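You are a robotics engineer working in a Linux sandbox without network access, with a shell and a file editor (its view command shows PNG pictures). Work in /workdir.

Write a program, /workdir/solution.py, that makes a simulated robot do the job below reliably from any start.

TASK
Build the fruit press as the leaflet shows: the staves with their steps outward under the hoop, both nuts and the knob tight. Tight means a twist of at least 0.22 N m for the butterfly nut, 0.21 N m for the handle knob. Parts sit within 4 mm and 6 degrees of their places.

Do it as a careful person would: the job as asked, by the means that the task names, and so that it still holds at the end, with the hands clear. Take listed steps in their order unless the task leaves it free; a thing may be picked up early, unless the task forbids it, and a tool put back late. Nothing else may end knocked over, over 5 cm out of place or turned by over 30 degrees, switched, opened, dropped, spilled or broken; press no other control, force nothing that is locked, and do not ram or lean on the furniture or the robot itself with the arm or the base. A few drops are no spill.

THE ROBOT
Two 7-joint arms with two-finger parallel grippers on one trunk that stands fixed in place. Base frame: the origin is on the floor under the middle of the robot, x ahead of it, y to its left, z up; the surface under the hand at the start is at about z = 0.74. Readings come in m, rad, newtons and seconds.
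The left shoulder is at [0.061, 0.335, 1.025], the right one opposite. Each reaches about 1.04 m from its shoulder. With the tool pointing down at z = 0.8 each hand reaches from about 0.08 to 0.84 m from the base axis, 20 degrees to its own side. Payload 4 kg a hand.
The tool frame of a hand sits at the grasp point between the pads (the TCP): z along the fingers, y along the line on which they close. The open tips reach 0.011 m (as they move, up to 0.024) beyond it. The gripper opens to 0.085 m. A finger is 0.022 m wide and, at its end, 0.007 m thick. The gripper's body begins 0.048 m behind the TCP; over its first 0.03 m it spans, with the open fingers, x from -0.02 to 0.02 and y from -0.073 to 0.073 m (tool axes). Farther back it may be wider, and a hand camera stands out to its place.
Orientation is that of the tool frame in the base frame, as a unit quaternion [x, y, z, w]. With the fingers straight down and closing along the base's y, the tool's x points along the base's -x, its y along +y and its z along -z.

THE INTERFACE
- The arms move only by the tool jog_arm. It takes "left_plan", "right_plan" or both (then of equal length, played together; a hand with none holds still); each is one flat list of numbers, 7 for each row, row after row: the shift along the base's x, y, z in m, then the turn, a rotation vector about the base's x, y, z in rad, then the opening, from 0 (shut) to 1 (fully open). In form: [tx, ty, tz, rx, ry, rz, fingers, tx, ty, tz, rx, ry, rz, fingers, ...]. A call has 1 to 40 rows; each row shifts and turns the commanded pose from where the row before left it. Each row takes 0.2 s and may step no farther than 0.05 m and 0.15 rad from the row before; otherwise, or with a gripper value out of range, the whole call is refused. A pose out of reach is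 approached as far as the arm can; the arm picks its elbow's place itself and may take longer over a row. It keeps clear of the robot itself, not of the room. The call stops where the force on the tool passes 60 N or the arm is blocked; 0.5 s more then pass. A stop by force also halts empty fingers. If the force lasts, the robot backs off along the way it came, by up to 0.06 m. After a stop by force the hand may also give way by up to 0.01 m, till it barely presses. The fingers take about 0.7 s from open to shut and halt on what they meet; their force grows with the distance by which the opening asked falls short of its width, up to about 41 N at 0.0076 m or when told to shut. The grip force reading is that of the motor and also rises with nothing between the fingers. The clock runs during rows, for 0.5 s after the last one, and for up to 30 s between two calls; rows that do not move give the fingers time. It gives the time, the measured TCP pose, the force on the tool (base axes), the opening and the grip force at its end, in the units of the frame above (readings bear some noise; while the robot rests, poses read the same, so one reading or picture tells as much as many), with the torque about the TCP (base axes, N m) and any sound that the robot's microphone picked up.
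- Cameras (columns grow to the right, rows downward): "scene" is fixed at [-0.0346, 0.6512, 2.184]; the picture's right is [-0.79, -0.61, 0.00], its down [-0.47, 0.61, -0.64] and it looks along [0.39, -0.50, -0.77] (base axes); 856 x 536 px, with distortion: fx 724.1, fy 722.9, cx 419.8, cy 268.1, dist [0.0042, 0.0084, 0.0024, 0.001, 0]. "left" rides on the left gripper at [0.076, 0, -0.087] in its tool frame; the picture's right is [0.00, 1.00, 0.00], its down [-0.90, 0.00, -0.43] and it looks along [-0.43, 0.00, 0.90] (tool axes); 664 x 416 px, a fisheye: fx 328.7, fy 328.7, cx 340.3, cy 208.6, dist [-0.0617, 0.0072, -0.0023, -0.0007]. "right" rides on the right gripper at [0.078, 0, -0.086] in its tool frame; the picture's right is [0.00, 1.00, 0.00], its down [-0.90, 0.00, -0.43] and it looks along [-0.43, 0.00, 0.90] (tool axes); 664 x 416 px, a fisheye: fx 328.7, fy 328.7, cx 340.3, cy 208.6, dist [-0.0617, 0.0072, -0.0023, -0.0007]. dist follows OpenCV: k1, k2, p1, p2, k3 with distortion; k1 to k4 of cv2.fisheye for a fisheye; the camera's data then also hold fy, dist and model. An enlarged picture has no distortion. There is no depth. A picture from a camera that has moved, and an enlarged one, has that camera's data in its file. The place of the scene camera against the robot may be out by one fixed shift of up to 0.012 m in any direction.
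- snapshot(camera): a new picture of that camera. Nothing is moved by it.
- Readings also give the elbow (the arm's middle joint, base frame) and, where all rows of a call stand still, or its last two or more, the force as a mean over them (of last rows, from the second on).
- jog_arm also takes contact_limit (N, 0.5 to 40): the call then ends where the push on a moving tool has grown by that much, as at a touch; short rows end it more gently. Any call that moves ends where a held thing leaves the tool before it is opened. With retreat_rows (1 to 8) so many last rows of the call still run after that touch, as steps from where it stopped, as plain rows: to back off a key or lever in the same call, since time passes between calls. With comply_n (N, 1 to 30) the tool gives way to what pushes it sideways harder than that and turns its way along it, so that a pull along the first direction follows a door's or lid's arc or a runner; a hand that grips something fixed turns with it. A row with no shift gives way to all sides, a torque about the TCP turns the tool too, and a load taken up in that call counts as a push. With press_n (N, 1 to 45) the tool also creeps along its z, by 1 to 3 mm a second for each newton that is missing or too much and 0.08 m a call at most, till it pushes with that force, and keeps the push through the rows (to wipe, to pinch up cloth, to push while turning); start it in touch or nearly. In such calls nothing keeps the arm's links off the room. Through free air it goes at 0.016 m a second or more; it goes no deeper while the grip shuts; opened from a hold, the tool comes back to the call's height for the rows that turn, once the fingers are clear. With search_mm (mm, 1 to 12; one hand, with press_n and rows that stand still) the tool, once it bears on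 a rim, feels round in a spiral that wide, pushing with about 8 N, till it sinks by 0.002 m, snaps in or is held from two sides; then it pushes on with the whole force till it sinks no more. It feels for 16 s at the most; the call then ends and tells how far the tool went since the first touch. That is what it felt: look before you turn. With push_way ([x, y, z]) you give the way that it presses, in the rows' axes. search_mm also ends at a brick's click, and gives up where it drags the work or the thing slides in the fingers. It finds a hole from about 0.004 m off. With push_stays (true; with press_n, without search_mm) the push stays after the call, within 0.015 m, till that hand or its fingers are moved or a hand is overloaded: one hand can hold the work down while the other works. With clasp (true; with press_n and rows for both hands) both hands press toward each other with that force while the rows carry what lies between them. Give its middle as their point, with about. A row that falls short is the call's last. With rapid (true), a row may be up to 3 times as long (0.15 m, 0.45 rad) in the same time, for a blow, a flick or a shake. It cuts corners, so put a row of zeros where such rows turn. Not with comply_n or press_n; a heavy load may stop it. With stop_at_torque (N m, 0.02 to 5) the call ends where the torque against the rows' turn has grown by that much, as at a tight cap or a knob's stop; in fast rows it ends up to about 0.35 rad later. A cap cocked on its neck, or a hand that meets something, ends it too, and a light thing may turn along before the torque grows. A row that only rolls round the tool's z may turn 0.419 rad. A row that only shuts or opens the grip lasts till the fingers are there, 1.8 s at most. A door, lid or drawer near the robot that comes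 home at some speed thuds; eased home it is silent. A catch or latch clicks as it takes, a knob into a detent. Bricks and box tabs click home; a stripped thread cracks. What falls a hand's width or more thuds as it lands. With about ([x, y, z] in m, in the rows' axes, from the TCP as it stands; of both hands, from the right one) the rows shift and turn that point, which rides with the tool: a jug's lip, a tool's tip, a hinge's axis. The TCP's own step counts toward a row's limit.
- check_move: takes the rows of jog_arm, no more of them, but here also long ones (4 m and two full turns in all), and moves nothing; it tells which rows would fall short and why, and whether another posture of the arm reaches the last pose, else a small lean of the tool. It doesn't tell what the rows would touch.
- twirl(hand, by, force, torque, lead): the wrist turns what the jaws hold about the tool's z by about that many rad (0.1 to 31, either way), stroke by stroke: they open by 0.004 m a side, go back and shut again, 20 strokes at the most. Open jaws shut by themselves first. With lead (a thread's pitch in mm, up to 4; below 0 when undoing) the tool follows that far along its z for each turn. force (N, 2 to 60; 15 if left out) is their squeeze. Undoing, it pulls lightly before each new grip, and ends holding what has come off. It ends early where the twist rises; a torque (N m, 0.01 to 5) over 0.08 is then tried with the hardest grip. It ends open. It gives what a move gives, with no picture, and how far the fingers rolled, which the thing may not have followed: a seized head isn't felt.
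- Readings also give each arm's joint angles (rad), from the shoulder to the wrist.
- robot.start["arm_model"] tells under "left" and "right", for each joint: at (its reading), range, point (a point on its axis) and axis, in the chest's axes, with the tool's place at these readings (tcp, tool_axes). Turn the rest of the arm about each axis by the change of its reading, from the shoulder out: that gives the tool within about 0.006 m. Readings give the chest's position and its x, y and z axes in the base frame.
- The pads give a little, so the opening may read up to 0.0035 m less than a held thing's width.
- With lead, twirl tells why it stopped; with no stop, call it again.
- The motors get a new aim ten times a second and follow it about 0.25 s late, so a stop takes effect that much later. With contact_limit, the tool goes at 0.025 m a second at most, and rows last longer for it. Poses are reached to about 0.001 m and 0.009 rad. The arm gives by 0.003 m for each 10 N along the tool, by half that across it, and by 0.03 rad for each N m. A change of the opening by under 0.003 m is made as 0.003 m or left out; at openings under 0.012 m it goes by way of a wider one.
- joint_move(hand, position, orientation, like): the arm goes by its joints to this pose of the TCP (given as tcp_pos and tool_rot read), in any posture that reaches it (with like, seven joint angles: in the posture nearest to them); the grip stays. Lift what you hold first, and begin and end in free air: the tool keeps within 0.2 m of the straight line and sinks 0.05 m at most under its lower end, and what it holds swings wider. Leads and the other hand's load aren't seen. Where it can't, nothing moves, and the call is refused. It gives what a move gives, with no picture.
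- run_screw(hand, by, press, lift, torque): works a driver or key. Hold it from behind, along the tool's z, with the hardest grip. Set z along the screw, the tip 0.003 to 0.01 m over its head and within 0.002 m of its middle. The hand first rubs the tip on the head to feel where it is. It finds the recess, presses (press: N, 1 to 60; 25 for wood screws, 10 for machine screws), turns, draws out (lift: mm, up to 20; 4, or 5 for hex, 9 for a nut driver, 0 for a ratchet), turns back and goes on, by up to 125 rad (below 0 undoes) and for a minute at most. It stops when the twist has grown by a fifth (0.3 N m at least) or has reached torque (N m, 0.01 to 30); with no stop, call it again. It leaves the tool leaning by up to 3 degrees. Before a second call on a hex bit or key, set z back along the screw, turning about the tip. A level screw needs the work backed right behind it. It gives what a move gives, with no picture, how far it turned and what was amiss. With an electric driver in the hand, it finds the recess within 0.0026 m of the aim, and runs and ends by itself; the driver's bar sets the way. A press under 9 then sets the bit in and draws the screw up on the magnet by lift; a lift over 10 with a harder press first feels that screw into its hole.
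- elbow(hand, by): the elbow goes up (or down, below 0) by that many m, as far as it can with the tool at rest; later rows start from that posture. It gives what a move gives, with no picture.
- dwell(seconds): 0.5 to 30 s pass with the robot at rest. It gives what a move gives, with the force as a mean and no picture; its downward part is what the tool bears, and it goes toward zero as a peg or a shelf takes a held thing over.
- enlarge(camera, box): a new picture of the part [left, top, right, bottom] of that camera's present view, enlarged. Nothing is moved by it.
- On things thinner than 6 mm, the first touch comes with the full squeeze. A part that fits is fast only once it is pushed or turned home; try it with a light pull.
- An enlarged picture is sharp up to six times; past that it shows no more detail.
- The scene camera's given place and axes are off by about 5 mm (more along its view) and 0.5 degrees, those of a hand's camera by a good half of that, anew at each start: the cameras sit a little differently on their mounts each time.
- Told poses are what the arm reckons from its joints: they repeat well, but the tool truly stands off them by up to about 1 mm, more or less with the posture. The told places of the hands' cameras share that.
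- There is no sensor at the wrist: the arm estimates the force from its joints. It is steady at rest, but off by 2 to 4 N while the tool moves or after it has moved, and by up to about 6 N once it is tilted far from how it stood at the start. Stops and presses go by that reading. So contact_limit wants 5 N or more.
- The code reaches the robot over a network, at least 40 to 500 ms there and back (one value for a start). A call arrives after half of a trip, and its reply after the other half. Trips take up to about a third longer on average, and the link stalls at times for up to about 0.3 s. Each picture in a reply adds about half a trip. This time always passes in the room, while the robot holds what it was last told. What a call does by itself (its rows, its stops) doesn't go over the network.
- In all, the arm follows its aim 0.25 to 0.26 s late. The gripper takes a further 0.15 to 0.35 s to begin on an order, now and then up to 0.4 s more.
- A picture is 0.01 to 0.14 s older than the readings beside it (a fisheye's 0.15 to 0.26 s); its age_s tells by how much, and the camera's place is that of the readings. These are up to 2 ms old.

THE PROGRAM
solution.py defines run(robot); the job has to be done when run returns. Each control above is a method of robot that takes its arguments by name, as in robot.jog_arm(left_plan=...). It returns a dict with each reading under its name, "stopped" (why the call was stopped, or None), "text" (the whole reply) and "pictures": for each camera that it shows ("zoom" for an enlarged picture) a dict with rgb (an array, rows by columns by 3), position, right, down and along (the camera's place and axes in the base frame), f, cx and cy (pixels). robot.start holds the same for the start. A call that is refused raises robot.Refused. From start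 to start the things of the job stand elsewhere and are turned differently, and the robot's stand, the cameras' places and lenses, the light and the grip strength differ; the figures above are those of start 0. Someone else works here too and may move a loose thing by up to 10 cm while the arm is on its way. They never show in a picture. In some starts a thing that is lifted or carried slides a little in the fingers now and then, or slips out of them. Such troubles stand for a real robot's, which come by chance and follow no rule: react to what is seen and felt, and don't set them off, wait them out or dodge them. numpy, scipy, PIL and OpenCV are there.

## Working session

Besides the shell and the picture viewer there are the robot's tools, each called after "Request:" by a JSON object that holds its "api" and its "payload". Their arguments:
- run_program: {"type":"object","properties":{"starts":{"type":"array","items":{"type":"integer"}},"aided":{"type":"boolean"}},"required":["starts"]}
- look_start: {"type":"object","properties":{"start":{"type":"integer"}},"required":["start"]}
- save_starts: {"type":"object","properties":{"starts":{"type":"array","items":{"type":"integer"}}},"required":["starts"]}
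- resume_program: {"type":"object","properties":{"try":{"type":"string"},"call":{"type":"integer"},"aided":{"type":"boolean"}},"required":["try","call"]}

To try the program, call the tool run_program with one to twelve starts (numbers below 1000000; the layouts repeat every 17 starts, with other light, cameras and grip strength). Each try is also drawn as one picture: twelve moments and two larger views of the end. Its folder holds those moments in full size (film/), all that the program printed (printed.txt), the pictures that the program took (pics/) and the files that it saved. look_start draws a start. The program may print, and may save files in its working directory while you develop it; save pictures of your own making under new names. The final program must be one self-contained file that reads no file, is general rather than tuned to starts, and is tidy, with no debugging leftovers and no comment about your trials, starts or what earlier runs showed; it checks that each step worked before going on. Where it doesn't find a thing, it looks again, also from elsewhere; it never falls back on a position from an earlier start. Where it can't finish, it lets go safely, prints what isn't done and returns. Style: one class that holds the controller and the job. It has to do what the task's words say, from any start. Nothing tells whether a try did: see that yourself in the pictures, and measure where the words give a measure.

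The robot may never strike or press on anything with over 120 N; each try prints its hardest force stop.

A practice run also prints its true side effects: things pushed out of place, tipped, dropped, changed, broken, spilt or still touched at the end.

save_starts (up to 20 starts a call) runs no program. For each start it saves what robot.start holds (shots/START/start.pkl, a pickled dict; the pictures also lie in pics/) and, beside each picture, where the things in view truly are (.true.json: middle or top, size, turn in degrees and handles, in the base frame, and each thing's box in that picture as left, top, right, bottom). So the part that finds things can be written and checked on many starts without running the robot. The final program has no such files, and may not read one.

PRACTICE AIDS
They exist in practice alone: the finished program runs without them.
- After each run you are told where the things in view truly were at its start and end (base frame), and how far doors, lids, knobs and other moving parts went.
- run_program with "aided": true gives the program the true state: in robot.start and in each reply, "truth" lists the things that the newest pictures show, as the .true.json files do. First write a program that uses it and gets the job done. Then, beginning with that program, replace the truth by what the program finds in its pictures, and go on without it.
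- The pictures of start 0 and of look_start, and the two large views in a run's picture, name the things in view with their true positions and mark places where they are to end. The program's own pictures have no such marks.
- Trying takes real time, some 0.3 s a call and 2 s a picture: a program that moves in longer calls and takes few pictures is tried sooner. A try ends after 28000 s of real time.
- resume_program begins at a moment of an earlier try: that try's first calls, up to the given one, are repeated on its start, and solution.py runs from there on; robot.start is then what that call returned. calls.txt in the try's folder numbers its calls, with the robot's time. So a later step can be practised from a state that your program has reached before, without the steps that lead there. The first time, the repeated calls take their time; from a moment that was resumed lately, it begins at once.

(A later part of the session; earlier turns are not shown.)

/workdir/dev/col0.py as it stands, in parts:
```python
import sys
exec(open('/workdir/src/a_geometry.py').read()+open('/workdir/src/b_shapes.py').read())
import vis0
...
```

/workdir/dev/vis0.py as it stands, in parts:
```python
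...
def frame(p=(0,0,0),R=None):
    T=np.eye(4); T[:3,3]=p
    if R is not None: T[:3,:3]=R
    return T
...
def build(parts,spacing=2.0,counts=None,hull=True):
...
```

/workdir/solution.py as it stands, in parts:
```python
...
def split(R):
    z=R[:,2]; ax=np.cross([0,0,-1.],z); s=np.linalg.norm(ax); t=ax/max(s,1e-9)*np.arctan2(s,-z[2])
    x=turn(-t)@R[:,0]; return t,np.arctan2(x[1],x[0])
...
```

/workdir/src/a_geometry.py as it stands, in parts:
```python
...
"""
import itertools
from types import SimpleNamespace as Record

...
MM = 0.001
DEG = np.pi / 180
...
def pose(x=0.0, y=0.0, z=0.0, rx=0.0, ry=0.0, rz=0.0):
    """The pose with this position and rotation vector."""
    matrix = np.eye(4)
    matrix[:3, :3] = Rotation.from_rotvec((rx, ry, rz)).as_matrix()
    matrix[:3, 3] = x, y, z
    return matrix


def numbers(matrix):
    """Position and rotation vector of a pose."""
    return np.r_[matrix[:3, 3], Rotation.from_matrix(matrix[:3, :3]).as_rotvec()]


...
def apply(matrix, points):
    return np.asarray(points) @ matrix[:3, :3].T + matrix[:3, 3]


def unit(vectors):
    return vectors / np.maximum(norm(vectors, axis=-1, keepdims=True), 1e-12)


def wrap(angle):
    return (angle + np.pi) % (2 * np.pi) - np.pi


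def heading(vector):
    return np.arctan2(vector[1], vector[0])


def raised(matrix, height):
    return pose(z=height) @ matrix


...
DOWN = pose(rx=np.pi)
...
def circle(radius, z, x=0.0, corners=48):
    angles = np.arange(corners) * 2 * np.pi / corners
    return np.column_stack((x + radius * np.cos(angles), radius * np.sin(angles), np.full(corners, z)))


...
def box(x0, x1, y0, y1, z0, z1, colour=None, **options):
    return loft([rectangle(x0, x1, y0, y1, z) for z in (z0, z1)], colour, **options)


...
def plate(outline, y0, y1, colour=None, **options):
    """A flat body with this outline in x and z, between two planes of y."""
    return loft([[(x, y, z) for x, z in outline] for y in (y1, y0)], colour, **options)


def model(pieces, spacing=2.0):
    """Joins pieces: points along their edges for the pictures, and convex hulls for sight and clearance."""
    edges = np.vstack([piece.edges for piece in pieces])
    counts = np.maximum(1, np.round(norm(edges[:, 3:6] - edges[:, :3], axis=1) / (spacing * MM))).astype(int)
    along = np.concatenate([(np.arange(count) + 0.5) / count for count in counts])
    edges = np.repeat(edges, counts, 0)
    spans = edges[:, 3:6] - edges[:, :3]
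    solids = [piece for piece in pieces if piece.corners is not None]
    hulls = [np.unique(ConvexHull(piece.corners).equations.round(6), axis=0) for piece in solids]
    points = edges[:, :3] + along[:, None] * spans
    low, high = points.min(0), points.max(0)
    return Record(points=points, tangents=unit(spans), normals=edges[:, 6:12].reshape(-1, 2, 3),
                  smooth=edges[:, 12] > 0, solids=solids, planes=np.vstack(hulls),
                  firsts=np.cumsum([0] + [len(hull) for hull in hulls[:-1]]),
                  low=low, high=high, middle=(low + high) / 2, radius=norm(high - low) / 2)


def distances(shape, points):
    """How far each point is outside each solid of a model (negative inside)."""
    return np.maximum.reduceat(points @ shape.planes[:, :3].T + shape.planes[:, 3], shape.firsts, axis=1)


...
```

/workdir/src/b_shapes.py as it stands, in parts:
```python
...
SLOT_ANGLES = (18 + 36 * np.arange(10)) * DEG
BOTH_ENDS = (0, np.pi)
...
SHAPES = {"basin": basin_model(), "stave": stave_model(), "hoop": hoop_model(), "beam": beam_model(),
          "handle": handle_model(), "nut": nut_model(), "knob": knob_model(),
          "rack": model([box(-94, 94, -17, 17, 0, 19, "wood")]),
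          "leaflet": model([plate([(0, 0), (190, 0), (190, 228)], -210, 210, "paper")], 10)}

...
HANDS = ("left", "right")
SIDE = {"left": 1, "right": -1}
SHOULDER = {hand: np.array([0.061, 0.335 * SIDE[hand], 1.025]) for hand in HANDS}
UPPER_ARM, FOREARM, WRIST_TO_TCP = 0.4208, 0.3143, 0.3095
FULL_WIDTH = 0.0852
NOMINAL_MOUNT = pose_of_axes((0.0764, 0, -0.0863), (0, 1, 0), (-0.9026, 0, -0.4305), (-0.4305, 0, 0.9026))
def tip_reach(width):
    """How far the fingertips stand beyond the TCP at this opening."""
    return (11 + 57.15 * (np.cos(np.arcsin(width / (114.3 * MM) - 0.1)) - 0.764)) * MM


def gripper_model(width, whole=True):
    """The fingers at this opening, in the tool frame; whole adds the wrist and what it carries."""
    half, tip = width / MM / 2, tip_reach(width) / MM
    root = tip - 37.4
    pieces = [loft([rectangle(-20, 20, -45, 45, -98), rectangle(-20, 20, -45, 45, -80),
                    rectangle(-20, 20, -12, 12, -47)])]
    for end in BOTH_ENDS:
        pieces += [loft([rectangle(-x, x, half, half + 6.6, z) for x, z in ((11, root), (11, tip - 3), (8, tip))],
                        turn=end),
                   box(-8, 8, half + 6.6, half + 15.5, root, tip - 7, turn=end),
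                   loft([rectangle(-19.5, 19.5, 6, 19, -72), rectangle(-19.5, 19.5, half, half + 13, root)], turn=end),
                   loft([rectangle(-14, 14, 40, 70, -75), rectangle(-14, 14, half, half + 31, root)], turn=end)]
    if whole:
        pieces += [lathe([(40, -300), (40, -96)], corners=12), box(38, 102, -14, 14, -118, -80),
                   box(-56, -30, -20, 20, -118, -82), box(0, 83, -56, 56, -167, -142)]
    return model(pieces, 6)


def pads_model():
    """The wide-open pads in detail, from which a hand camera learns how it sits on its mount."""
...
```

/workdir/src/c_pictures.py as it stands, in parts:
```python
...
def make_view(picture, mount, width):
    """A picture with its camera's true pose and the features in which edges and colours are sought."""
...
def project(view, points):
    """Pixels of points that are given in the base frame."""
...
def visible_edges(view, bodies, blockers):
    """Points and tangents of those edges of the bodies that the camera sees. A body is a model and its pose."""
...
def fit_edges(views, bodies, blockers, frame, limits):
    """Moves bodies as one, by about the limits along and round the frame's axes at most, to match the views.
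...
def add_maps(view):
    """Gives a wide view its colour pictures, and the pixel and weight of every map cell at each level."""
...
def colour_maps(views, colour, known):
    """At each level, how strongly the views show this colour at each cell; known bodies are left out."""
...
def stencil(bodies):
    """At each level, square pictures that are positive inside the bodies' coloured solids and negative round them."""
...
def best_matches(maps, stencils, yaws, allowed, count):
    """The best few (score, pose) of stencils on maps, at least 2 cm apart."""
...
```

```bash
cd /workdir && python3 - <<'EOF'
s=open('src/b_shapes.py').read()
s=s.replace('plate([(0, 0), (190, 0), (190, 228)], -210, 210, "paper")','plate([(0, 0), (175, 0), (141, 265)], -211, 211, "paper")')
open('src/b_shapes.py','w').write(s)
s=open('src/a_geometry.py').read()
s=s.replace('''    low, high = points.min(0), points.max(0)
''','''    low, high = points.min(0), points.max(0)
    bulk = np.vstack([points] + [piece.corners for piece in solids])
    bulk = bulk[np.unique(np.floor(bulk / (4 * MM)), axis=0, return_index=True)[1]]
''').replace("solids=solids, planes","solids=solids, bulk=bulk, planes").replace("import itertools\n","import functools\nimport itertools\n")
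open('src/a_geometry.py','w').write(s)
s=open('src/b_shapes.py').read()
s=s.replace('''def gripper_model(width, whole=True):
    """The fingers at this opening, in the tool frame; whole adds the wrist and what it carries."""
''','''@functools.lru_cache(maxsize=256)
def gripper_model(width, whole=True):
    """The fingers at this opening, in the tool frame; whole adds the wrist and what it carries."""
''')
s+='''def strain(hand, tool):
    """How awkward a pose is for the arm with its elbow up; infinite where it is out of reach."""
    wrist = tool[:3, 3] - WRIST_TO_TCP * tool[:3, 2] - SHOULDER[hand]
    stretch = norm(wrist)
    if not 0.3 < stretch < 0.728:
        return np.inf
    outward = wrist / stretch
    foot = (UPPER_ARM ** 2 - FOREARM ** 2 + stretch ** 2) / (2 * stretch)
    elbow = foot * outward + np.sqrt(UPPER_ARM ** 2 - foot ** 2) * unit((0, 0, 1) - outward[2] * outward)
    forearm = unit(wrist - elbow) @ tool[:3, :3]
    bend, roll = np.arccos(forearm[2]), abs(heading(forearm))
    if not 0.35 < bend < 1.97 or roll > 2.65:
        return np.inf
    return 0.1 * roll + 2 * max(0, roll - 2.1) + 30 * max(0, stretch - 0.69) + 3 * max(0, bend - 1.85)


def drawn_in(hand, tool):
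    """The pose itself if the arm reaches it, or else the first that it does on the way to its shoulder."""
    inward = unit((SHOULDER[hand] - tool[:3, 3]) * (1, 1, 0))
    nearer = (pose(*inward * distance) @ tool for distance in np.arange(0, 0.25, 0.005))
    return next((option for option in nearer if np.isfinite(strain(hand, option))), tool)


def ascent(hand, tool, height):
    """The way up from a pose to a height: straight up, and inward where the arm's reach demands it."""
    rise = max(0.0, height - tool[2, 3])
    if np.isfinite(strain(hand, raised(tool, rise))):
        return [raised(tool, rise)]
    return [drawn_in(hand, raised(tool, part)) for part in np.linspace(0, rise, 2 + int(rise / 0.05))[1:]]


def tilt_and_swing(hand, tool, roll=0.0):
    """An orientation as a tilt from straight down and a heading, wound so that the wrist is near this roll."""
    axis = np.cross((0, 0, -1), tool[:3, 2])
    tilt = unit(axis) * np.arctan2(norm(axis), -tool[2, 2])
    bearing = heading(tool[:3, 3] - WRIST_TO_TCP * tool[:3, 2] - SHOULDER[hand]) + roll
    return np.r_[tilt[:2], bearing + wrap(heading(pose(0, 0, 0, *-tilt)[:3, :3] @ tool[:3, 0]) - bearing)]


def glide(hand, start, goal, roll, pace):
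    """Poses, one for each row, that ease from start to goal without winding the wrist past its end."""
    first = np.r_[start[:3, 3], tilt_and_swing(hand, start, roll)]
    change = np.r_[goal[:3, 3], tilt_and_swing(hand, goal)] - first
    if abs(wrap(change[5])) < 0.3:
        change[5] = wrap(change[5])
    rows = max(norm(change[:3]) / pace, norm(change[3:]) / 0.135, 1)
    count = int(rows + 2.99) if rows > 1 else 1
    speeds = np.minimum(np.minimum(np.arange(count) + 1, count - np.arange(count)), 3)
    states = first + np.cumsum(speeds)[:, None] / speeds.sum() * change
    return [pose(*state[:5]) @ pose(rz=state[5]) @ DOWN for state in states]


# ---------------------------------------------------------------- how the parts are held and where they go

def grasp(centre, yaw, tilt, depth, width, final=True, cost=0.0):
    """Pads that meet a part round centre and close along its y turned by yaw; their tips go depth farther (mm).

    A final grasp is good for fitting the part; the others serve only to move it.
    """
    place = pose(*np.array(centre) * MM, rz=yaw * DEG) @ pose(ry=tilt * DEG) @ DOWN
    beyond = (depth - 4.5 * abs(np.sin(2 * tilt * DEG))) * MM
    return Record(place=place @ pose(z=beyond - tip_reach(width * MM)), width=width * MM, final=final,
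                  cost=cost + abs(tilt) / 10)


TILTS = (0, 6, -6, 12, -12, 18, -18, 25, -25)
FLIPS = (0, 180)
GRASPS = {
    "stave": [grasp((0, -2.3, 91.5), yaw, tilt, 10.5, 6.4) for yaw in FLIPS for tilt in TILTS],
    "hoop": [grasp((0, 75.5 * end, 7.5), -90 * end + flip, tilt, 5.5, 12, not flip)
             for end in (1, -1) for flip in FLIPS for tilt in TILTS],
    "beam": [grasp((26 * np.cos(yaw * DEG), 0, 51), yaw, tilt, 8, 32) for yaw in FLIPS for tilt in TILTS],
    "handle": [grasp((0, 0, 6.5), flip + yaw, tilt, 4.5, 26, cost=abs(yaw) / 10)
               for flip in FLIPS for yaw in (0, 20, -20) for tilt in TILTS],
    "nut": [grasp((0, 0, 16), 90 + flip, tilt, 7, 37.6, not tilt) for flip in FLIPS for tilt in TILTS],
    "knob": [grasp((0, 0, 9), yaw, tilt, 6, 29.7, not tilt) for yaw in range(15, 360, 30) for tilt in TILTS],
    "basin": [grasp((63.2 * np.cos(yaw * DEG), 63.2 * np.sin(yaw * DEG), 18), yaw + 90 + flip, 0, 7, 45.6)
              for yaw in range(0, 360, 10) for flip in FLIPS],
}

SLOT_FLOOR = 10 * MM
SLOTS = [pose(rz=angle) @ pose(55.57 * MM, 0, SLOT_FLOOR, rz=-90 * DEG) for angle in SLOT_ANGLES]
RACK_SLOTS = [pose(36 * MM * k, 0, 5 * MM) for k in range(-2, 3)]

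# For each part: the height above its seat at which it begins to engage.
ENTRY = {"stave": 27.8 * MM - SLOT_FLOOR, "hoop": 23 * MM, "beam": 38.3 * MM, "nut": 18.3 * MM, "handle": 27 * MM,
         "knob": 15 * MM}

# For each thing: the colour by which it is sought, and the headings that are tried, in degrees.
LOOKS = {"leaflet": ("paper", range(-30, 31, 3)), "basin": ("red", range(0, 360, 6)), "beam": ("wood", range(0, 180, 5)),
         "rack": ("wood", range(0, 180, 5)), "hoop": ("red", range(0, 180, 6)), "handle": ("red", range(0, 180, 6)),
         "stave": ("wood", range(0, 360, 6)), "nut": ("brass", range(0, 180, 10)), "knob": ("black", (0, 15))}


'''
open('src/b_shapes.py','w').write(s)
EOF
cat > src/d_builder.py <<'EOF'
# ---------------------------------------------------------------- the controller and the job

class PressBuilder:
    """Keeps track of every thing on the table, and assembles the press with both arms.

    A thing has a place relative to its parent: a hand, another thing, or the base frame (None).
    A setback raises RuntimeError; the step is then tried again after a new survey.
    """

    PARK = {hand: pose(0.42, 0.48 * SIDE[hand], 1.08, rz=90 * DEG * SIDE[hand]) @ DOWN for hand in HANDS}
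    LOOKOUTS = ({"left": ((0.45, 0.47, 1.08), (0.6, 0.27, 1.05), (0.48, 0.05, 1.08)),
                 "right": ((0.45, -0.5, 1.08), (0.6, -0.33, 1.05), (0.48, -0.1, 1.08))},
                {"left": ((0.6, 0.42, 1.05), (0.42, 0.25, 1.06), (0.61, 0.1, 1.03)),
                 "right": ((0.6, -0.48, 1.05), (0.42, -0.3, 1.06), (0.61, -0.14, 1.03))})
    ATTEMPTS = 6
    GAP = 18 * MM

    def __init__(self, robot):
        self.robot = robot
        self.reading, self.tool = {}, {}
        self.note(robot.start)
        self.opening = {hand: 1.0 for hand in HANDS}
        self.mount = {hand: NOMINAL_MOUNT for hand in HANDS}
        self.lens = {hand: robot.start["pictures"][hand] for hand in HANDS}
        self.table_edge = MAP_X[0]
        self.surveys = 0
        self.things = {}
        for name in ("leaflet", "basin", "beam", "rack 1", "rack 2", "hoop", "handle", "nut 1", "nut 2", "knob"):
            self.add(name)
        for k in range(10):
            self.add(f"stave {k + 1}", f"rack {k // 5 + 1}", RACK_SLOTS[k % 5])

    # ------------------------------------------------------------ what is where

    def add(self, name, parent=None, place=None):
        kind = name.split()[0]
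        self.things[name] = Record(name=name, kind=kind, shape=SHAPES[kind], parent=parent, place=place, grasp=None)

    def where(self, thing):
        """The thing's pose in the base frame, or None while it is lost."""
        if thing.parent is None or thing.place is None:
            return thing.place
        parent = self.tool[thing.parent] if thing.parent in HANDS else self.where(self.things[thing.parent])
        return None if parent is None else parent @ thing.place

    def children(self, name):
        return [thing for thing in self.things.values() if thing.parent == name]

    def held(self, hand):
        return next(iter(self.children(hand)), None)

    def group(self, thing):
        return [thing] + self.children(thing.name)

    def bodies(self, things):
        return [(thing.shape, self.where(thing)) for thing in things if self.where(thing) is not None]

    def others(self, things):
        names = [thing.name for thing in things if thing is not None]
        return [thing for thing in self.things.values() if thing.name not in names]

    def bulk(self, things):
        """Points that outline the things, in the base frame."""
        return np.vstack([np.zeros((0, 3))] + [apply(place, shape.bulk) for shape, place in self.bodies(things)])

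    def attach(self, thing, parent):
        place = self.where(thing)
        if parent is not None:
            place = inv(self.tool[parent] if parent in HANDS else self.where(self.things[parent])) @ place
        thing.parent, thing.place = parent, place

    # ------------------------------------------------------------ moving

    def note(self, reply):
        self.reading.update(reply)
        for hand in HANDS:
            if hand + "_tcp_pos" in reply:
                self.tool[hand] = pose(*reply[hand + "_tcp_pos"], *Rotation.from_quat(reply[hand + "_tool_rot"]).as_rotvec())
        return reply

    def call(self, control, **arguments):
        try:
            return self.note(getattr(self.robot, control)(**arguments))
        except self.robot.Refused as refusal:
            raise RuntimeError(f"{control} was refused: {refusal}") from refusal

    def width(self, hand):
        return self.reading[hand + "_width"]

    def jog(self, hand, rows, **options):
        """Plays rows of shift and turn; returns why they were stopped, if they were."""
        for first in range(0, len(rows), 40):
            plan = [float(value) for row in rows[first:first + 40] for value in (*row, self.opening[hand])]
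            stopped = self.call("jog_arm", **{hand + "_plan": plan}, **options)["stopped"]
            if stopped:
                return stopped
        return None

    def move(self, hand, *goals, pace=0.045, **options):
        """Goes through the goals; returns why it was stopped, if it was."""
        here, rows = self.tool[hand], []
        roll = -SIDE[hand] * self.reading[hand + "_joint angles"][6]
        for goal in goals:
            for there in glide(hand, here, goal, roll, pace):
                rows.append(np.r_[there[:3, 3] - here[:3, 3], numbers(there @ inv(here))[3:]])
                here = there
            roll = 0.0
        return self.jog(hand, rows + [np.zeros(6)], **options)

    def go(self, hand, *goals, **options):
        """A move through free air, which has to arrive, and with what the hand holds."""
        stopped = self.move(hand, *goals, **options)
        self.check_hold(hand)
        if stopped:
            raise RuntimeError(f"the {hand} hand was stopped: {stopped}")
        miss = numbers(inv(goals[-1]) @ self.tool[hand])
        if norm(miss[:3]) > 0.01 or norm(miss[3:]) > 0.05:
            raise RuntimeError(f"the {hand} hand fell short")

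    def set_width(self, hand, width):
        self.opening[hand] = min(1.0, width / FULL_WIDTH)
        self.jog(hand, [np.zeros(6)])

    def check_hold(self, hand):
        thing = self.held(hand)
        if thing is not None and self.width(hand) < max(0.5 * thing.grasp.width, thing.grasp.width - 0.012):
            thing.parent = thing.place = None
            raise RuntimeError(f"the {thing.name} left the fingers")

    def cruise_height(self, hand, tool):
        """The height of the TCP at which the hand, so turned, and its load pass over everything."""
        lowest = apply(tool, gripper_model(0.0).bulk)[:, 2].min()
        load = self.held(hand)
        if load is not None:
            lowest = min(lowest, apply(tool @ load.place, load.shape.bulk)[:, 2].min())
        top = self.bulk(self.others([load, self.things["leaflet"]]))[:, 2].max(initial=TABLE + 0.18)
        return tool[2, 3] - lowest + top + 0.015

    def travel(self, hand, goal, width=None):
        """Goes up, over everything and down to the goal, with the other hand out of the way."""
        for other in HANDS:
            if other != hand and SIDE[other] * self.tool[other][1, 3] < 0.4:
                self.park(other)
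        here = self.tool[hand]
        height = max(self.cruise_height(hand, here), self.cruise_height(hand, goal))
        if width is not None:
            self.go(hand, *ascent(hand, here, height))
            self.opening[hand] = min(1.0, width / FULL_WIDTH)
            here = self.tool[hand]
        self.go(hand, *ascent(hand, here, height), *ascent(hand, goal, height)[::-1], goal)

    def park(self, hand):
        self.go(hand, *ascent(hand, self.tool[hand], self.cruise_height(hand, self.tool[hand])), self.PARK[hand])

    # ------------------------------------------------------------ seeing

    def picture(self, hand, points=None):
        """A view from the hand's camera: the whole of it, or enlarged on these points."""
        if points is None:
            picture = self.call("snapshot", camera=hand)["pictures"][hand]
        else:
            lens = self.lens[hand]
            wide = Record(camera=self.tool[hand] @ self.mount[hand], f=lens["f"], centre=(lens["cx"], lens["cy"]),
                          fisheye=lens["dist"][:4])
            size = np.array(lens["rgb"].shape[1::-1])
            pixels = np.clip(project(wide, points), 0, size)
            side = int(np.clip(np.ptp(pixels, axis=0).max() + 30, 110, size[1]))
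            corner = np.clip((pixels.min(0) + pixels.max(0) - side) / 2, 0, size - side).astype(int)
            picture = self.call("enlarge", camera=hand, box=[*corner.tolist(), *(corner + side).tolist()])["pictures"]["zoom"]
        view = make_view(picture, self.mount[hand], self.width(hand))
        self.tool[hand] = view.tool
        return view

    def calibrate(self, hand):
        """Learns how the camera sits on its mount from the open pads."""
        pads = pads_model()
        views = []
        for chosen, limits in ((pads.points, (0.007,) * 3 + (0.008,) * 3),
                               (pads.points[pads.points[:, 1] > 0], (0.002,) * 3 + (0.01,) * 3),
                               (pads.points[pads.points[:, 1] < 0], (0.002,) * 3 + (0.01,) * 3)):
            views.append(self.picture(hand, apply(self.tool[hand], chosen)))
            for view in views:
                view.camera = self.mount[hand]
            motion, agreement = fit_edges(views, [(pads, np.eye(4))], lambda view: [], self.mount[hand], limits)
            self.mount[hand] = inv(motion) @ self.mount[hand]
        if agreement < 0.6:
            raise RuntimeError(f"the {hand} camera could not be calibrated")

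    def match(self, views, things, frame, limits):
        """Fits things, as one rigid group, to the views; the rest of the scene may hide parts of them."""
        rest = self.bodies(self.others(things))
        return fit_edges(views, self.bodies(things), lambda view: rest + [(gripper_model(view.width, False), view.tool)],
                         frame, limits)

    def refit(self, views, thing, leeway):
        """Corrects the place of a thing that stands on the table; returns how well the views agree."""
        x, y = thing.place[:2, 3]
        thing.place = pose(x, y, TABLE, rz=heading(thing.place[:3, 0]))
        leeway = min(leeway, thing.shape.radius / 2)
        limits = (leeway, 0.05 if thing.kind == "leaflet" else leeway, 0.002, 0.004, 0.004, leeway / thing.shape.radius)
        motion, agreement = self.match(views, self.group(thing), thing.place, limits)
        thing.place = motion @ thing.place
        return agreement

    def refit_held(self, view, thing):
        """Corrects the place of a thing between the pads, along which it may have slid or turned."""
        limits = (0.005, 0.0004, 0.005, 0.01, min(0.25, 0.01 / thing.shape.radius), 0.01)
        motion, agreement = self.match([view], [thing], view.tool @ pose(z=0.014), limits)
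        thing.place = inv(view.tool) @ motion @ self.where(thing)
        return agreement

    def search(self, views, thing):
        """Seeks a lost thing all over the table, first by its colour and outline and then by its edges."""
        colour, yaws = LOOKS[thing.kind]
        members = [(thing.shape, np.eye(4))] + [(child.shape, child.place) for child in self.children(thing.name)]
        nearest = self.table_edge
        if thing.kind == "leaflet":
            members, nearest = [(model([box(0, 14, -211, 211, 0, 6, "paper")]), np.eye(4))], nearest + 0.2
        maps = colour_maps(views, colour, self.bodies(self.things.values()))
        allowed = np.broadcast_to((MAP_X > nearest)[:, None], maps[0].shape)
        best, best_place = 0.0, None
        for likeness, thing.place in best_matches(maps, stencil(members), np.array(yaws) * DEG, allowed, 4):
            agreement = self.refit(views, thing, 0.013) if likeness > 0.2 else 0.0
            if agreement > 0.35 and likeness + agreement > max(best, 0.85):
                best, best_place = likeness + agreement, thing.place
        thing.place = best_place

    def survey(self):
        """Looks over the whole table, confirms what is known and seeks what is not."""
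        views = []
        for hand in sorted(HANDS, key=lambda hand: SIDE[hand] * self.tool[hand][1, 3]):
            spots = self.LOOKOUTS[self.surveys % 2][hand]
            if self.held(hand) is None:
                self.park(hand)
                self.opening[hand] = 1.0
            for spot in spots[::-1]:
                self.travel(hand, pose(*spot, rz=90 * DEG * SIDE[hand]) @ DOWN)
                views.append(add_maps(self.picture(hand)))
        self.surveys += 1
        if self.table_edge == MAP_X[0]:
            floor = colour_maps(views, "warm", [])[0][:140, np.abs(MAP_Y) < 0.5].mean(1)
            self.table_edge = MAP_X[3 + np.argmax(floor[:-6] - floor[6:])]
        loose = self.children(None)
        for thing in loose:
            if thing.place is not None and thing.kind != "leaflet" and self.refit(views, thing, 0.004) < 0.5:
                thing.place = None
        for thing in loose:
            if thing.place is None:
                self.search(views, thing)

    def observe(self, hand, thing, points=None):
        """Measures a thing, with what stands in it, and what the hand holds, in one enlarged picture."""
        load = self.held(hand)
        view = self.picture(hand, self.bulk([thing]) if points is None else points)
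        root = thing if thing.parent is None else self.things[thing.parent]
        if self.refit([view], root, 0.006) < 0.4:
            root.place = None
            raise RuntimeError(f"the {root.name} is not where it was")
        if load is not None and self.refit_held(view, load) < 0.3:
            raise RuntimeError(f"the {load.name} sits askew in the fingers")
        return view

    # ------------------------------------------------------------ planning

    @staticmethod
    def clearance(tool, width, obstacles):
        """The least distance of the gripper from the obstacle points; the table has to be clear by 1 mm."""
        gripper = gripper_model(round(width, 3))
        if apply(tool, gripper.bulk)[:, 2].min() < TABLE + 1 * MM:
            return 0.0
        local = apply(inv(tool), obstacles)
        local = local[((local > gripper.low - 0.01) & (local < gripper.high + 0.01)).all(1)]
        return distances(gripper, local).min(initial=0.01)

    def approachable(self, hand, tool, width, obstacles):
        way = [raised(tool, height) for height in (0, 0.01, 0.02, 0.035)] + ascent(hand, tool, 0.95)
        return all(self.clearance(step, width, obstacles) > 2.5 * MM for step in way)

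    def plan(self, thing, seats, final=True):
        """The easiest (hand, grasp, seat's index) that takes a thing from where it is to one of the seats."""
        start, options = self.where(thing), []
        lift = 0.02 if thing.kind == "stave" else 0.008
        for hand, grip in itertools.product(HANDS, GRASPS[thing.kind]):
            cost = grip.cost + strain(hand, start @ grip.place) + strain(hand, raised(start @ grip.place, lift))
            if np.isfinite(cost) and (grip.final or not final):
                for index, seat in enumerate(seats):
                    above = raised(seat @ grip.place, ENTRY[thing.kind] + 0.008)
                    options.append((cost + 2 * strain(hand, above), hand, grip, index))
        everything, rest = self.bulk(self.things.values()), self.bulk(self.others([thing]))
        blocked = set()
        for cost, hand, grip, index in sorted(options, key=lambda option: option[0]):
            if np.isfinite(cost) and (hand, id(grip)) not in blocked:
                if not self.approachable(hand, start @ grip.place, grip.width + self.GAP, everything):
                    blocked.add((hand, id(grip)))
                elif self.approachable(hand, seats[index] @ grip.place, grip.width + 0.012, rest):
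                    return hand, grip, index
        return None

    # ------------------------------------------------------------ handling

    def take(self, hand, thing, grip):
        """Comes down on a thing, measuring it on the way, and shuts the fingers on it."""
        width = grip.width + self.GAP
        target = self.where(thing) @ grip.place
        heights = [0.035] if target[2, 3] > 0.83 else [0.89 - target[2, 3], 0.035]
        self.travel(hand, drawn_in(hand, raised(target, heights[0])), width)
        self.observe(hand, thing)
        for height in heights[1:]:
            self.go(hand, drawn_in(hand, raised(self.where(thing) @ grip.place, height)), pace=0.03)
            self.observe(hand, thing)
        target = self.where(thing) @ grip.place
        self.go(hand, drawn_in(hand, raised(target, 0.025)), target, contact_limit=12)
        self.set_width(hand, 0)
        if abs(self.width(hand) - grip.width + 1.5 * MM) > 3.5 * MM:
            self.set_width(hand, width)
            raise RuntimeError(f"the fingers missed the {thing.name}")
        thing.parent, thing.place, thing.grasp = hand, inv(grip.place), grip

    def release(self, hand, parent):
        thing = self.held(hand)
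        self.attach(thing, parent)
        self.set_width(hand, thing.grasp.width + 0.012)

    def align(self, hand, thing, holder, seat):
        """Brings the held thing to just above its entry, by pictures that show it together with its seat."""
        def above(height):
            return raised(self.where(holder) @ seat, height) @ inv(thing.place)

        def sights():
            low = apply(self.where(thing), thing.shape.bulk)
            return np.vstack((low, apply(self.where(holder) @ seat, thing.shape.bulk), self.bulk([holder])[::7]))

        hover = ENTRY[thing.kind] + 0.004
        self.travel(hand, ascent(hand, above(hover), self.cruise_height(hand, above(hover)))[-1])
        self.observe(hand, holder, sights())
        self.go(hand, *ascent(hand, above(hover), self.tool[hand][2, 3])[::-1], above(hover + 0.002), pace=0.03)
        for _ in range(4):
            self.observe(hand, holder, sights())
            error = numbers(inv(self.where(holder) @ seat) @ self.where(thing))
            self.debug("align", np.round(error * 1000, 1))
            self.go(hand, above(hover))
            if norm(error[:2]) < 0.8 * MM and norm(error[3:]) * thing.shape.radius < 0.8 * MM:
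                return

    def lower(self, hand, distance, force):
        """Goes straight down till the tool meets that force; returns how far it went."""
        height = self.tool[hand][2, 3]
        self.move(hand, raised(self.tool[hand], -distance), pace=0.004, contact_limit=force)
        self.check_hold(hand)
        return height - self.tool[hand][2, 3]

    def insert(self, hand, thing, holder, seat):
        self.align(hand, thing, holder, seat)
        drop = self.where(thing)[2, 3] - (self.where(holder) @ seat)[2, 3]
        went = self.lower(hand, drop + 0.006, 8)
        self.debug("insert", thing.name, "short by", round((drop - went) * 1000, 1))
        if went < drop - 0.007:
            self.go(hand, raised(self.tool[hand], went))
            raise RuntimeError(f"the {thing.name} did not go in")
        self.release(hand, holder.name)
        self.go(hand, drawn_in(hand, raised(self.tool[hand], 0.04)), pace=0.02)
        thing.place = seat

    def run(self):
        for hand in HANDS:
            self.park(hand)
        for hand in HANDS:
            self.calibrate(hand)
        self.survey()
        basin = self.things["basin"]
        for half in (SLOTS[:5], SLOTS[5:]):
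            free = list(half)
            while free:
                staves = [thing for thing in self.things.values() if thing.kind == "stave" and thing.parent != "basin"]
                stave = min(staves, key=lambda thing: norm(self.where(thing)[:3, 3] - SHOULDER["left"]))
                hand, grip, index = self.plan(stave, [self.where(basin) @ slot for slot in free])
                self.take(hand, stave, grip)
                self.insert(hand, stave, basin, free.pop(index))
        for name, seats in (("hoop", [pose(z=SLOT_FLOOR + 0.079, rz=end) for end in BOTH_ENDS]),
                            ("beam", [pose(z=0.1, rz=end) for end in BOTH_ENDS])):
            thing = self.things[name]
            hand, grip, index = self.plan(thing, [self.where(basin) @ seat for seat in seats])
            self.take(hand, thing, grip)
            self.insert(hand, thing, basin, seats[index])


def run(robot):
    PressBuilder(robot).run()
EOF
cat > dev/debug.py <<'EOF'


# ======================================================================== dev only
import pickle, traceback, time as _time
_Base = PressBuilder
def _log(*a):
    with open("log.txt", "a") as f: print(*a, file=f)
class PressBuilder(_Base):
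    n = 0; calls = 0; SAVE = True
    def debug(self, *a): _log("   ", *a)
    def call(self, control, **k):
        r = _Base.call(self, control, **k); self.calls += 1
        if control not in ("enlarge", "snapshot"):
            h = k.get("hand") or ("left" if "left_plan" in k else "right")
            o = {a: b for a, b in k.items() if not a.endswith("_plan") and a != "hand"}
            _log(f"#{self.calls} t{r['time']:.0f} {control[:5]} {h[0]} n{len(k.get(h + '_plan', [])) // 7}", o or "", r[h + "_tcp_pos"], "F", r[h + "_contact_force"], "w", r[h + "_width"], "q7", r[h + "_joint angles"][6], "el", round(r[h + "_elbow"][2], 2), ("STOP " + r["stopped"]) if r["stopped"] else "")
            if control != "jog_arm" or "search_mm" in k: _log("      TEXT", " | ".join(l for l in r["text"].split("\n") if not l.startswith(("left_", "right_", "chest", "time"))))
        else: self._pic = list(r["pictures"].values())[-1] if control == "snapshot" else r["pictures"]["zoom"]
        self.last = r
        try:
            st = {a: b for a, b in self.__dict__.items() if a in ("opening", "mount", "table_edge", "surveys")}
            st["things"] = {n: {a: b for a, b in t.__dict__.items() if a != "shape"} for n, t in self.things.items()}
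            self.states = getattr(self, "states", {}); self.states[self.calls] = pickle.dumps(st)
        except Exception as e: _log("state", e)
        return r
    def picture(self, hand, points=None):
        v = _Base.picture(self, hand, points); self.n += 1; v.n = self.n; v.rgb = self._pic["rgb"]; v.im = None
        d = {a: b for a, b in self._pic.items() if a != "rgb"}; d.update(width=v.width, mount=self.mount[hand], hand=hand, call=self.calls, things={n: (t.parent, t.place, self.where(t)) for n, t in self.things.items()})
        pickle.dump(d, open(f"v{v.n:03d}.pkl", "wb")); cv2.imwrite(f"v{v.n:03d}.jpg", v.rgb[:, :, ::-1], [1, 95])
        return v
    def match(self, views, things, frame, limits, *a, **k):
        m, ag = _Base.match(self, views, things, frame, limits, *a, **k)
        if len(views) <= 2 and views[0].fisheye is None:
            for v in views:
                if v.im is None: v.im = np.ascontiguousarray(v.rgb[:, :, ::-1])
                pts = visible_edges(v, [(s, m @ p) for s, p in self.bodies(things)], self.bodies(self.others(things)) + [(gripper_model(v.width, False), v.tool)])[0]
                for u in project(v, pts): cv2.circle(v.im, tuple(np.round(u * 16).astype(int)), 12, (255, 255, 0) if things[0].parent else (0, 255, 0), -1, cv2.LINE_AA, 4)
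                cv2.imwrite(f"o{v.n:03d}.jpg", v.im, [1, 88])
            _log(f"    v{v.n} fit {things[0].name}+{len(things) - 1} ag {ag:.2f} n {len(pts)} d", np.round(numbers(inv(frame) @ m @ frame) * 1000, 1))
        return m, ag
    def survey(self, *a, **k):
        _Base.survey(self, *a, **k)
        _log("SURVEY edge", round(self.table_edge, 3), {t.name: None if t.place is None else np.round(numbers(t.place), 3)[[0, 1, 5]].tolist() for t in self.children(None)})
    def restore(self, path, call):
        st = pickle.loads(pickle.load(open(path, "rb"))[call]); th = st.pop("things"); self.__dict__.update(st)
        for n, d in th.items(): self.things[n].__dict__.update(d)
def run(robot):
    np.set_printoptions(suppress=True, linewidth=200)
    b = PressBuilder(robot); t0 = _time.time()
    try: MAIN(b)
    except Exception: _log(traceback.format_exc()); print(traceback.format_exc()[-400:])
    _log("real", round(_time.time() - t0)); pickle.dump(getattr(b, "states", {}), open("states.pkl", "wb"))
def MAIN(b): b.run()
EOF
cat > dev/build.sh <<'EOF'
#!/bin/bash
# build.sh [final | extra.py]
cd /workdir
if [ "$1" = final ]; then cat src/[a-z]_*.py > solution.py; else cat src/[a-z]_*.py dev/debug.py $1 > solution.py; fi
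python3 -m py_compile solution.py && wc -l solution.py
EOF
chmod +x dev/build.sh; dev/build.sh; python3 - <<'EOF'
exec(open('/workdir/solution.py').read())
import pickle
d=pickle.load(open('/workdir/shots/9/start.pkl','rb')); print({k:v for k,v in d['pictures']['left'].items() if k!='rgb'})
for dist in (0.001,0.05,0.1,0.3):
    g=glide('left',pose(.5,.2,1)@DOWN,pose(.5,.2+dist,1,rz=dist*8)@DOWN,0,.045); print(len(g),max(norm(a[:3,3]-b[:3,3]) for a,b in zip(g,[pose(.5,.2,1)]+g)),max(norm(numbers(a@inv(b))[3:]) for a,b in zip(g,[DOWN]+g)))
EOF
```

```text
1036 solution.py
{'position': array([0.4228, 0.213 , 1.1165]), 'right': array([-1.1e-03,  1.0e+00, -7.0e-04]), 'down': array([0.9029, 0.0013, 0.4299]), 'along': array([ 4.299e-01, -2.000e-04, -9.029e-01]), 'f': 328.7, 'cx': 340.3, 'cy': 208.6, 'fy': 328.7, 'dist': array([-0.0617,  0.0072, -0.0023, -0.0007]), 'model': 'fisheye', 'age_s': 0.183}
1 0.0010000000000000009 0.00799999999999984
5 0.016666666666666663 0.13333333333333336
8 0.01666666666666672 0.13333333333333353
20 0.01666666666666672 0.1333333333333337
```

Request:
{"api": "run_program", "payload": {"starts": [9]}}

```text
start 9: the program ran to its end; ended at 172 s after 87 calls; force stops 0; side effects: press stave is still touched; picture: runs/009_start9/film.png
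truly, at the start (base frame, m): press basin middle [0.489, -0.012, 0.829], turned -98.0 degrees; stave middle [0.529, 0.337, 0.796], turned 91.0 degrees; stave middle [0.529, 0.301, 0.796], turned 91.0 degrees; stave middle [0.53, 0.265, 0.796], turned 91.0 degrees; stave middle [0.531, 0.229, 0.796], turned 91.0 degrees; stave middle [0.532, 0.193, 0.796], turned 91.0 degrees; stave middle [0.701, 0.324, 0.796], turned 78.0 degrees; stave middle [0.694, 0.289, 0.796], turned 78.0 degrees; stave middle [0.686, 0.254, 0.796], turned 78.0 degrees; stave middle [0.679, 0.219, 0.796], turned 78.0 degrees; stave middle [0.671, 0.184, 0.796], turned 78.0 degrees; hoop middle [0.413, 0.252, 0.748], turned 169.0 degrees; press beam middle [0.728, -0.322, 0.796], turned -149.0 degrees; press handle middle [0.665, -0.022, 0.746], turned -119.0 degrees; butterfly nut middle [0.481, -0.255, 0.75], turned -37.0 degrees; butterfly nut middle [0.447, -0.197, 0.75], turned -146.0 degrees
truly, at the end (base frame, m): press basin middle [0.489, -0.012, 0.829], turned -98.0 degrees; stave middle [0.529, 0.036, 0.8], turned -27.0 degrees; stave middle [0.553, 0.012, 0.8], turned -63.0 degrees; stave middle [0.512, -0.069, 0.8], turned -170.0 degrees; stave middle [0.542, -0.056, 0.823], turned -134.0 degrees; stave middle [0.532, 0.193, 0.796], turned 91.0 degrees; stave middle [0.701, 0.324, 0.796], turned 78.0 degrees; stave middle [0.694, 0.289, 0.796], turned 78.0 degrees; stave middle [0.686, 0.254, 0.796], turned 78.0 degrees; hoop middle [0.413, 0.252, 0.748], turned 169.0 degrees; press beam middle [0.728, -0.322, 0.796], turned -149.0 degrees; press handle middle [0.665, -0.022, 0.746], turned -119.0 degrees; butterfly nut middle [0.481, -0.255, 0.75], turned -37.0 degrees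; butterfly nut middle [0.447, -0.197, 0.75], turned -146.0 degrees; handle knob middle [0.329, -0.102, 0.75], turned 58.0 degrees; fruit press leaflet middle [0.849, 0.012, 0.873], turned -88.0 degrees
AIN(b)
         ~~~~^^^
  File "solution.py", line 1036, in MAIN
    def MAIN(b): b.run()
                 ~~~~~^^
  File "solution.py", line 973, in run
    self.insert(hand, stave, basin, free.pop(index))
    ~~~~~~~~~~~^^^^^^^^^^^^^^^^^^^^^^^^^^^^^^^^^^^^^
  File "solution.py", line 954, in insert
    raise RuntimeError(f"the {thing.name} did not go in")
RuntimeError: the stave 7 did not go in
```

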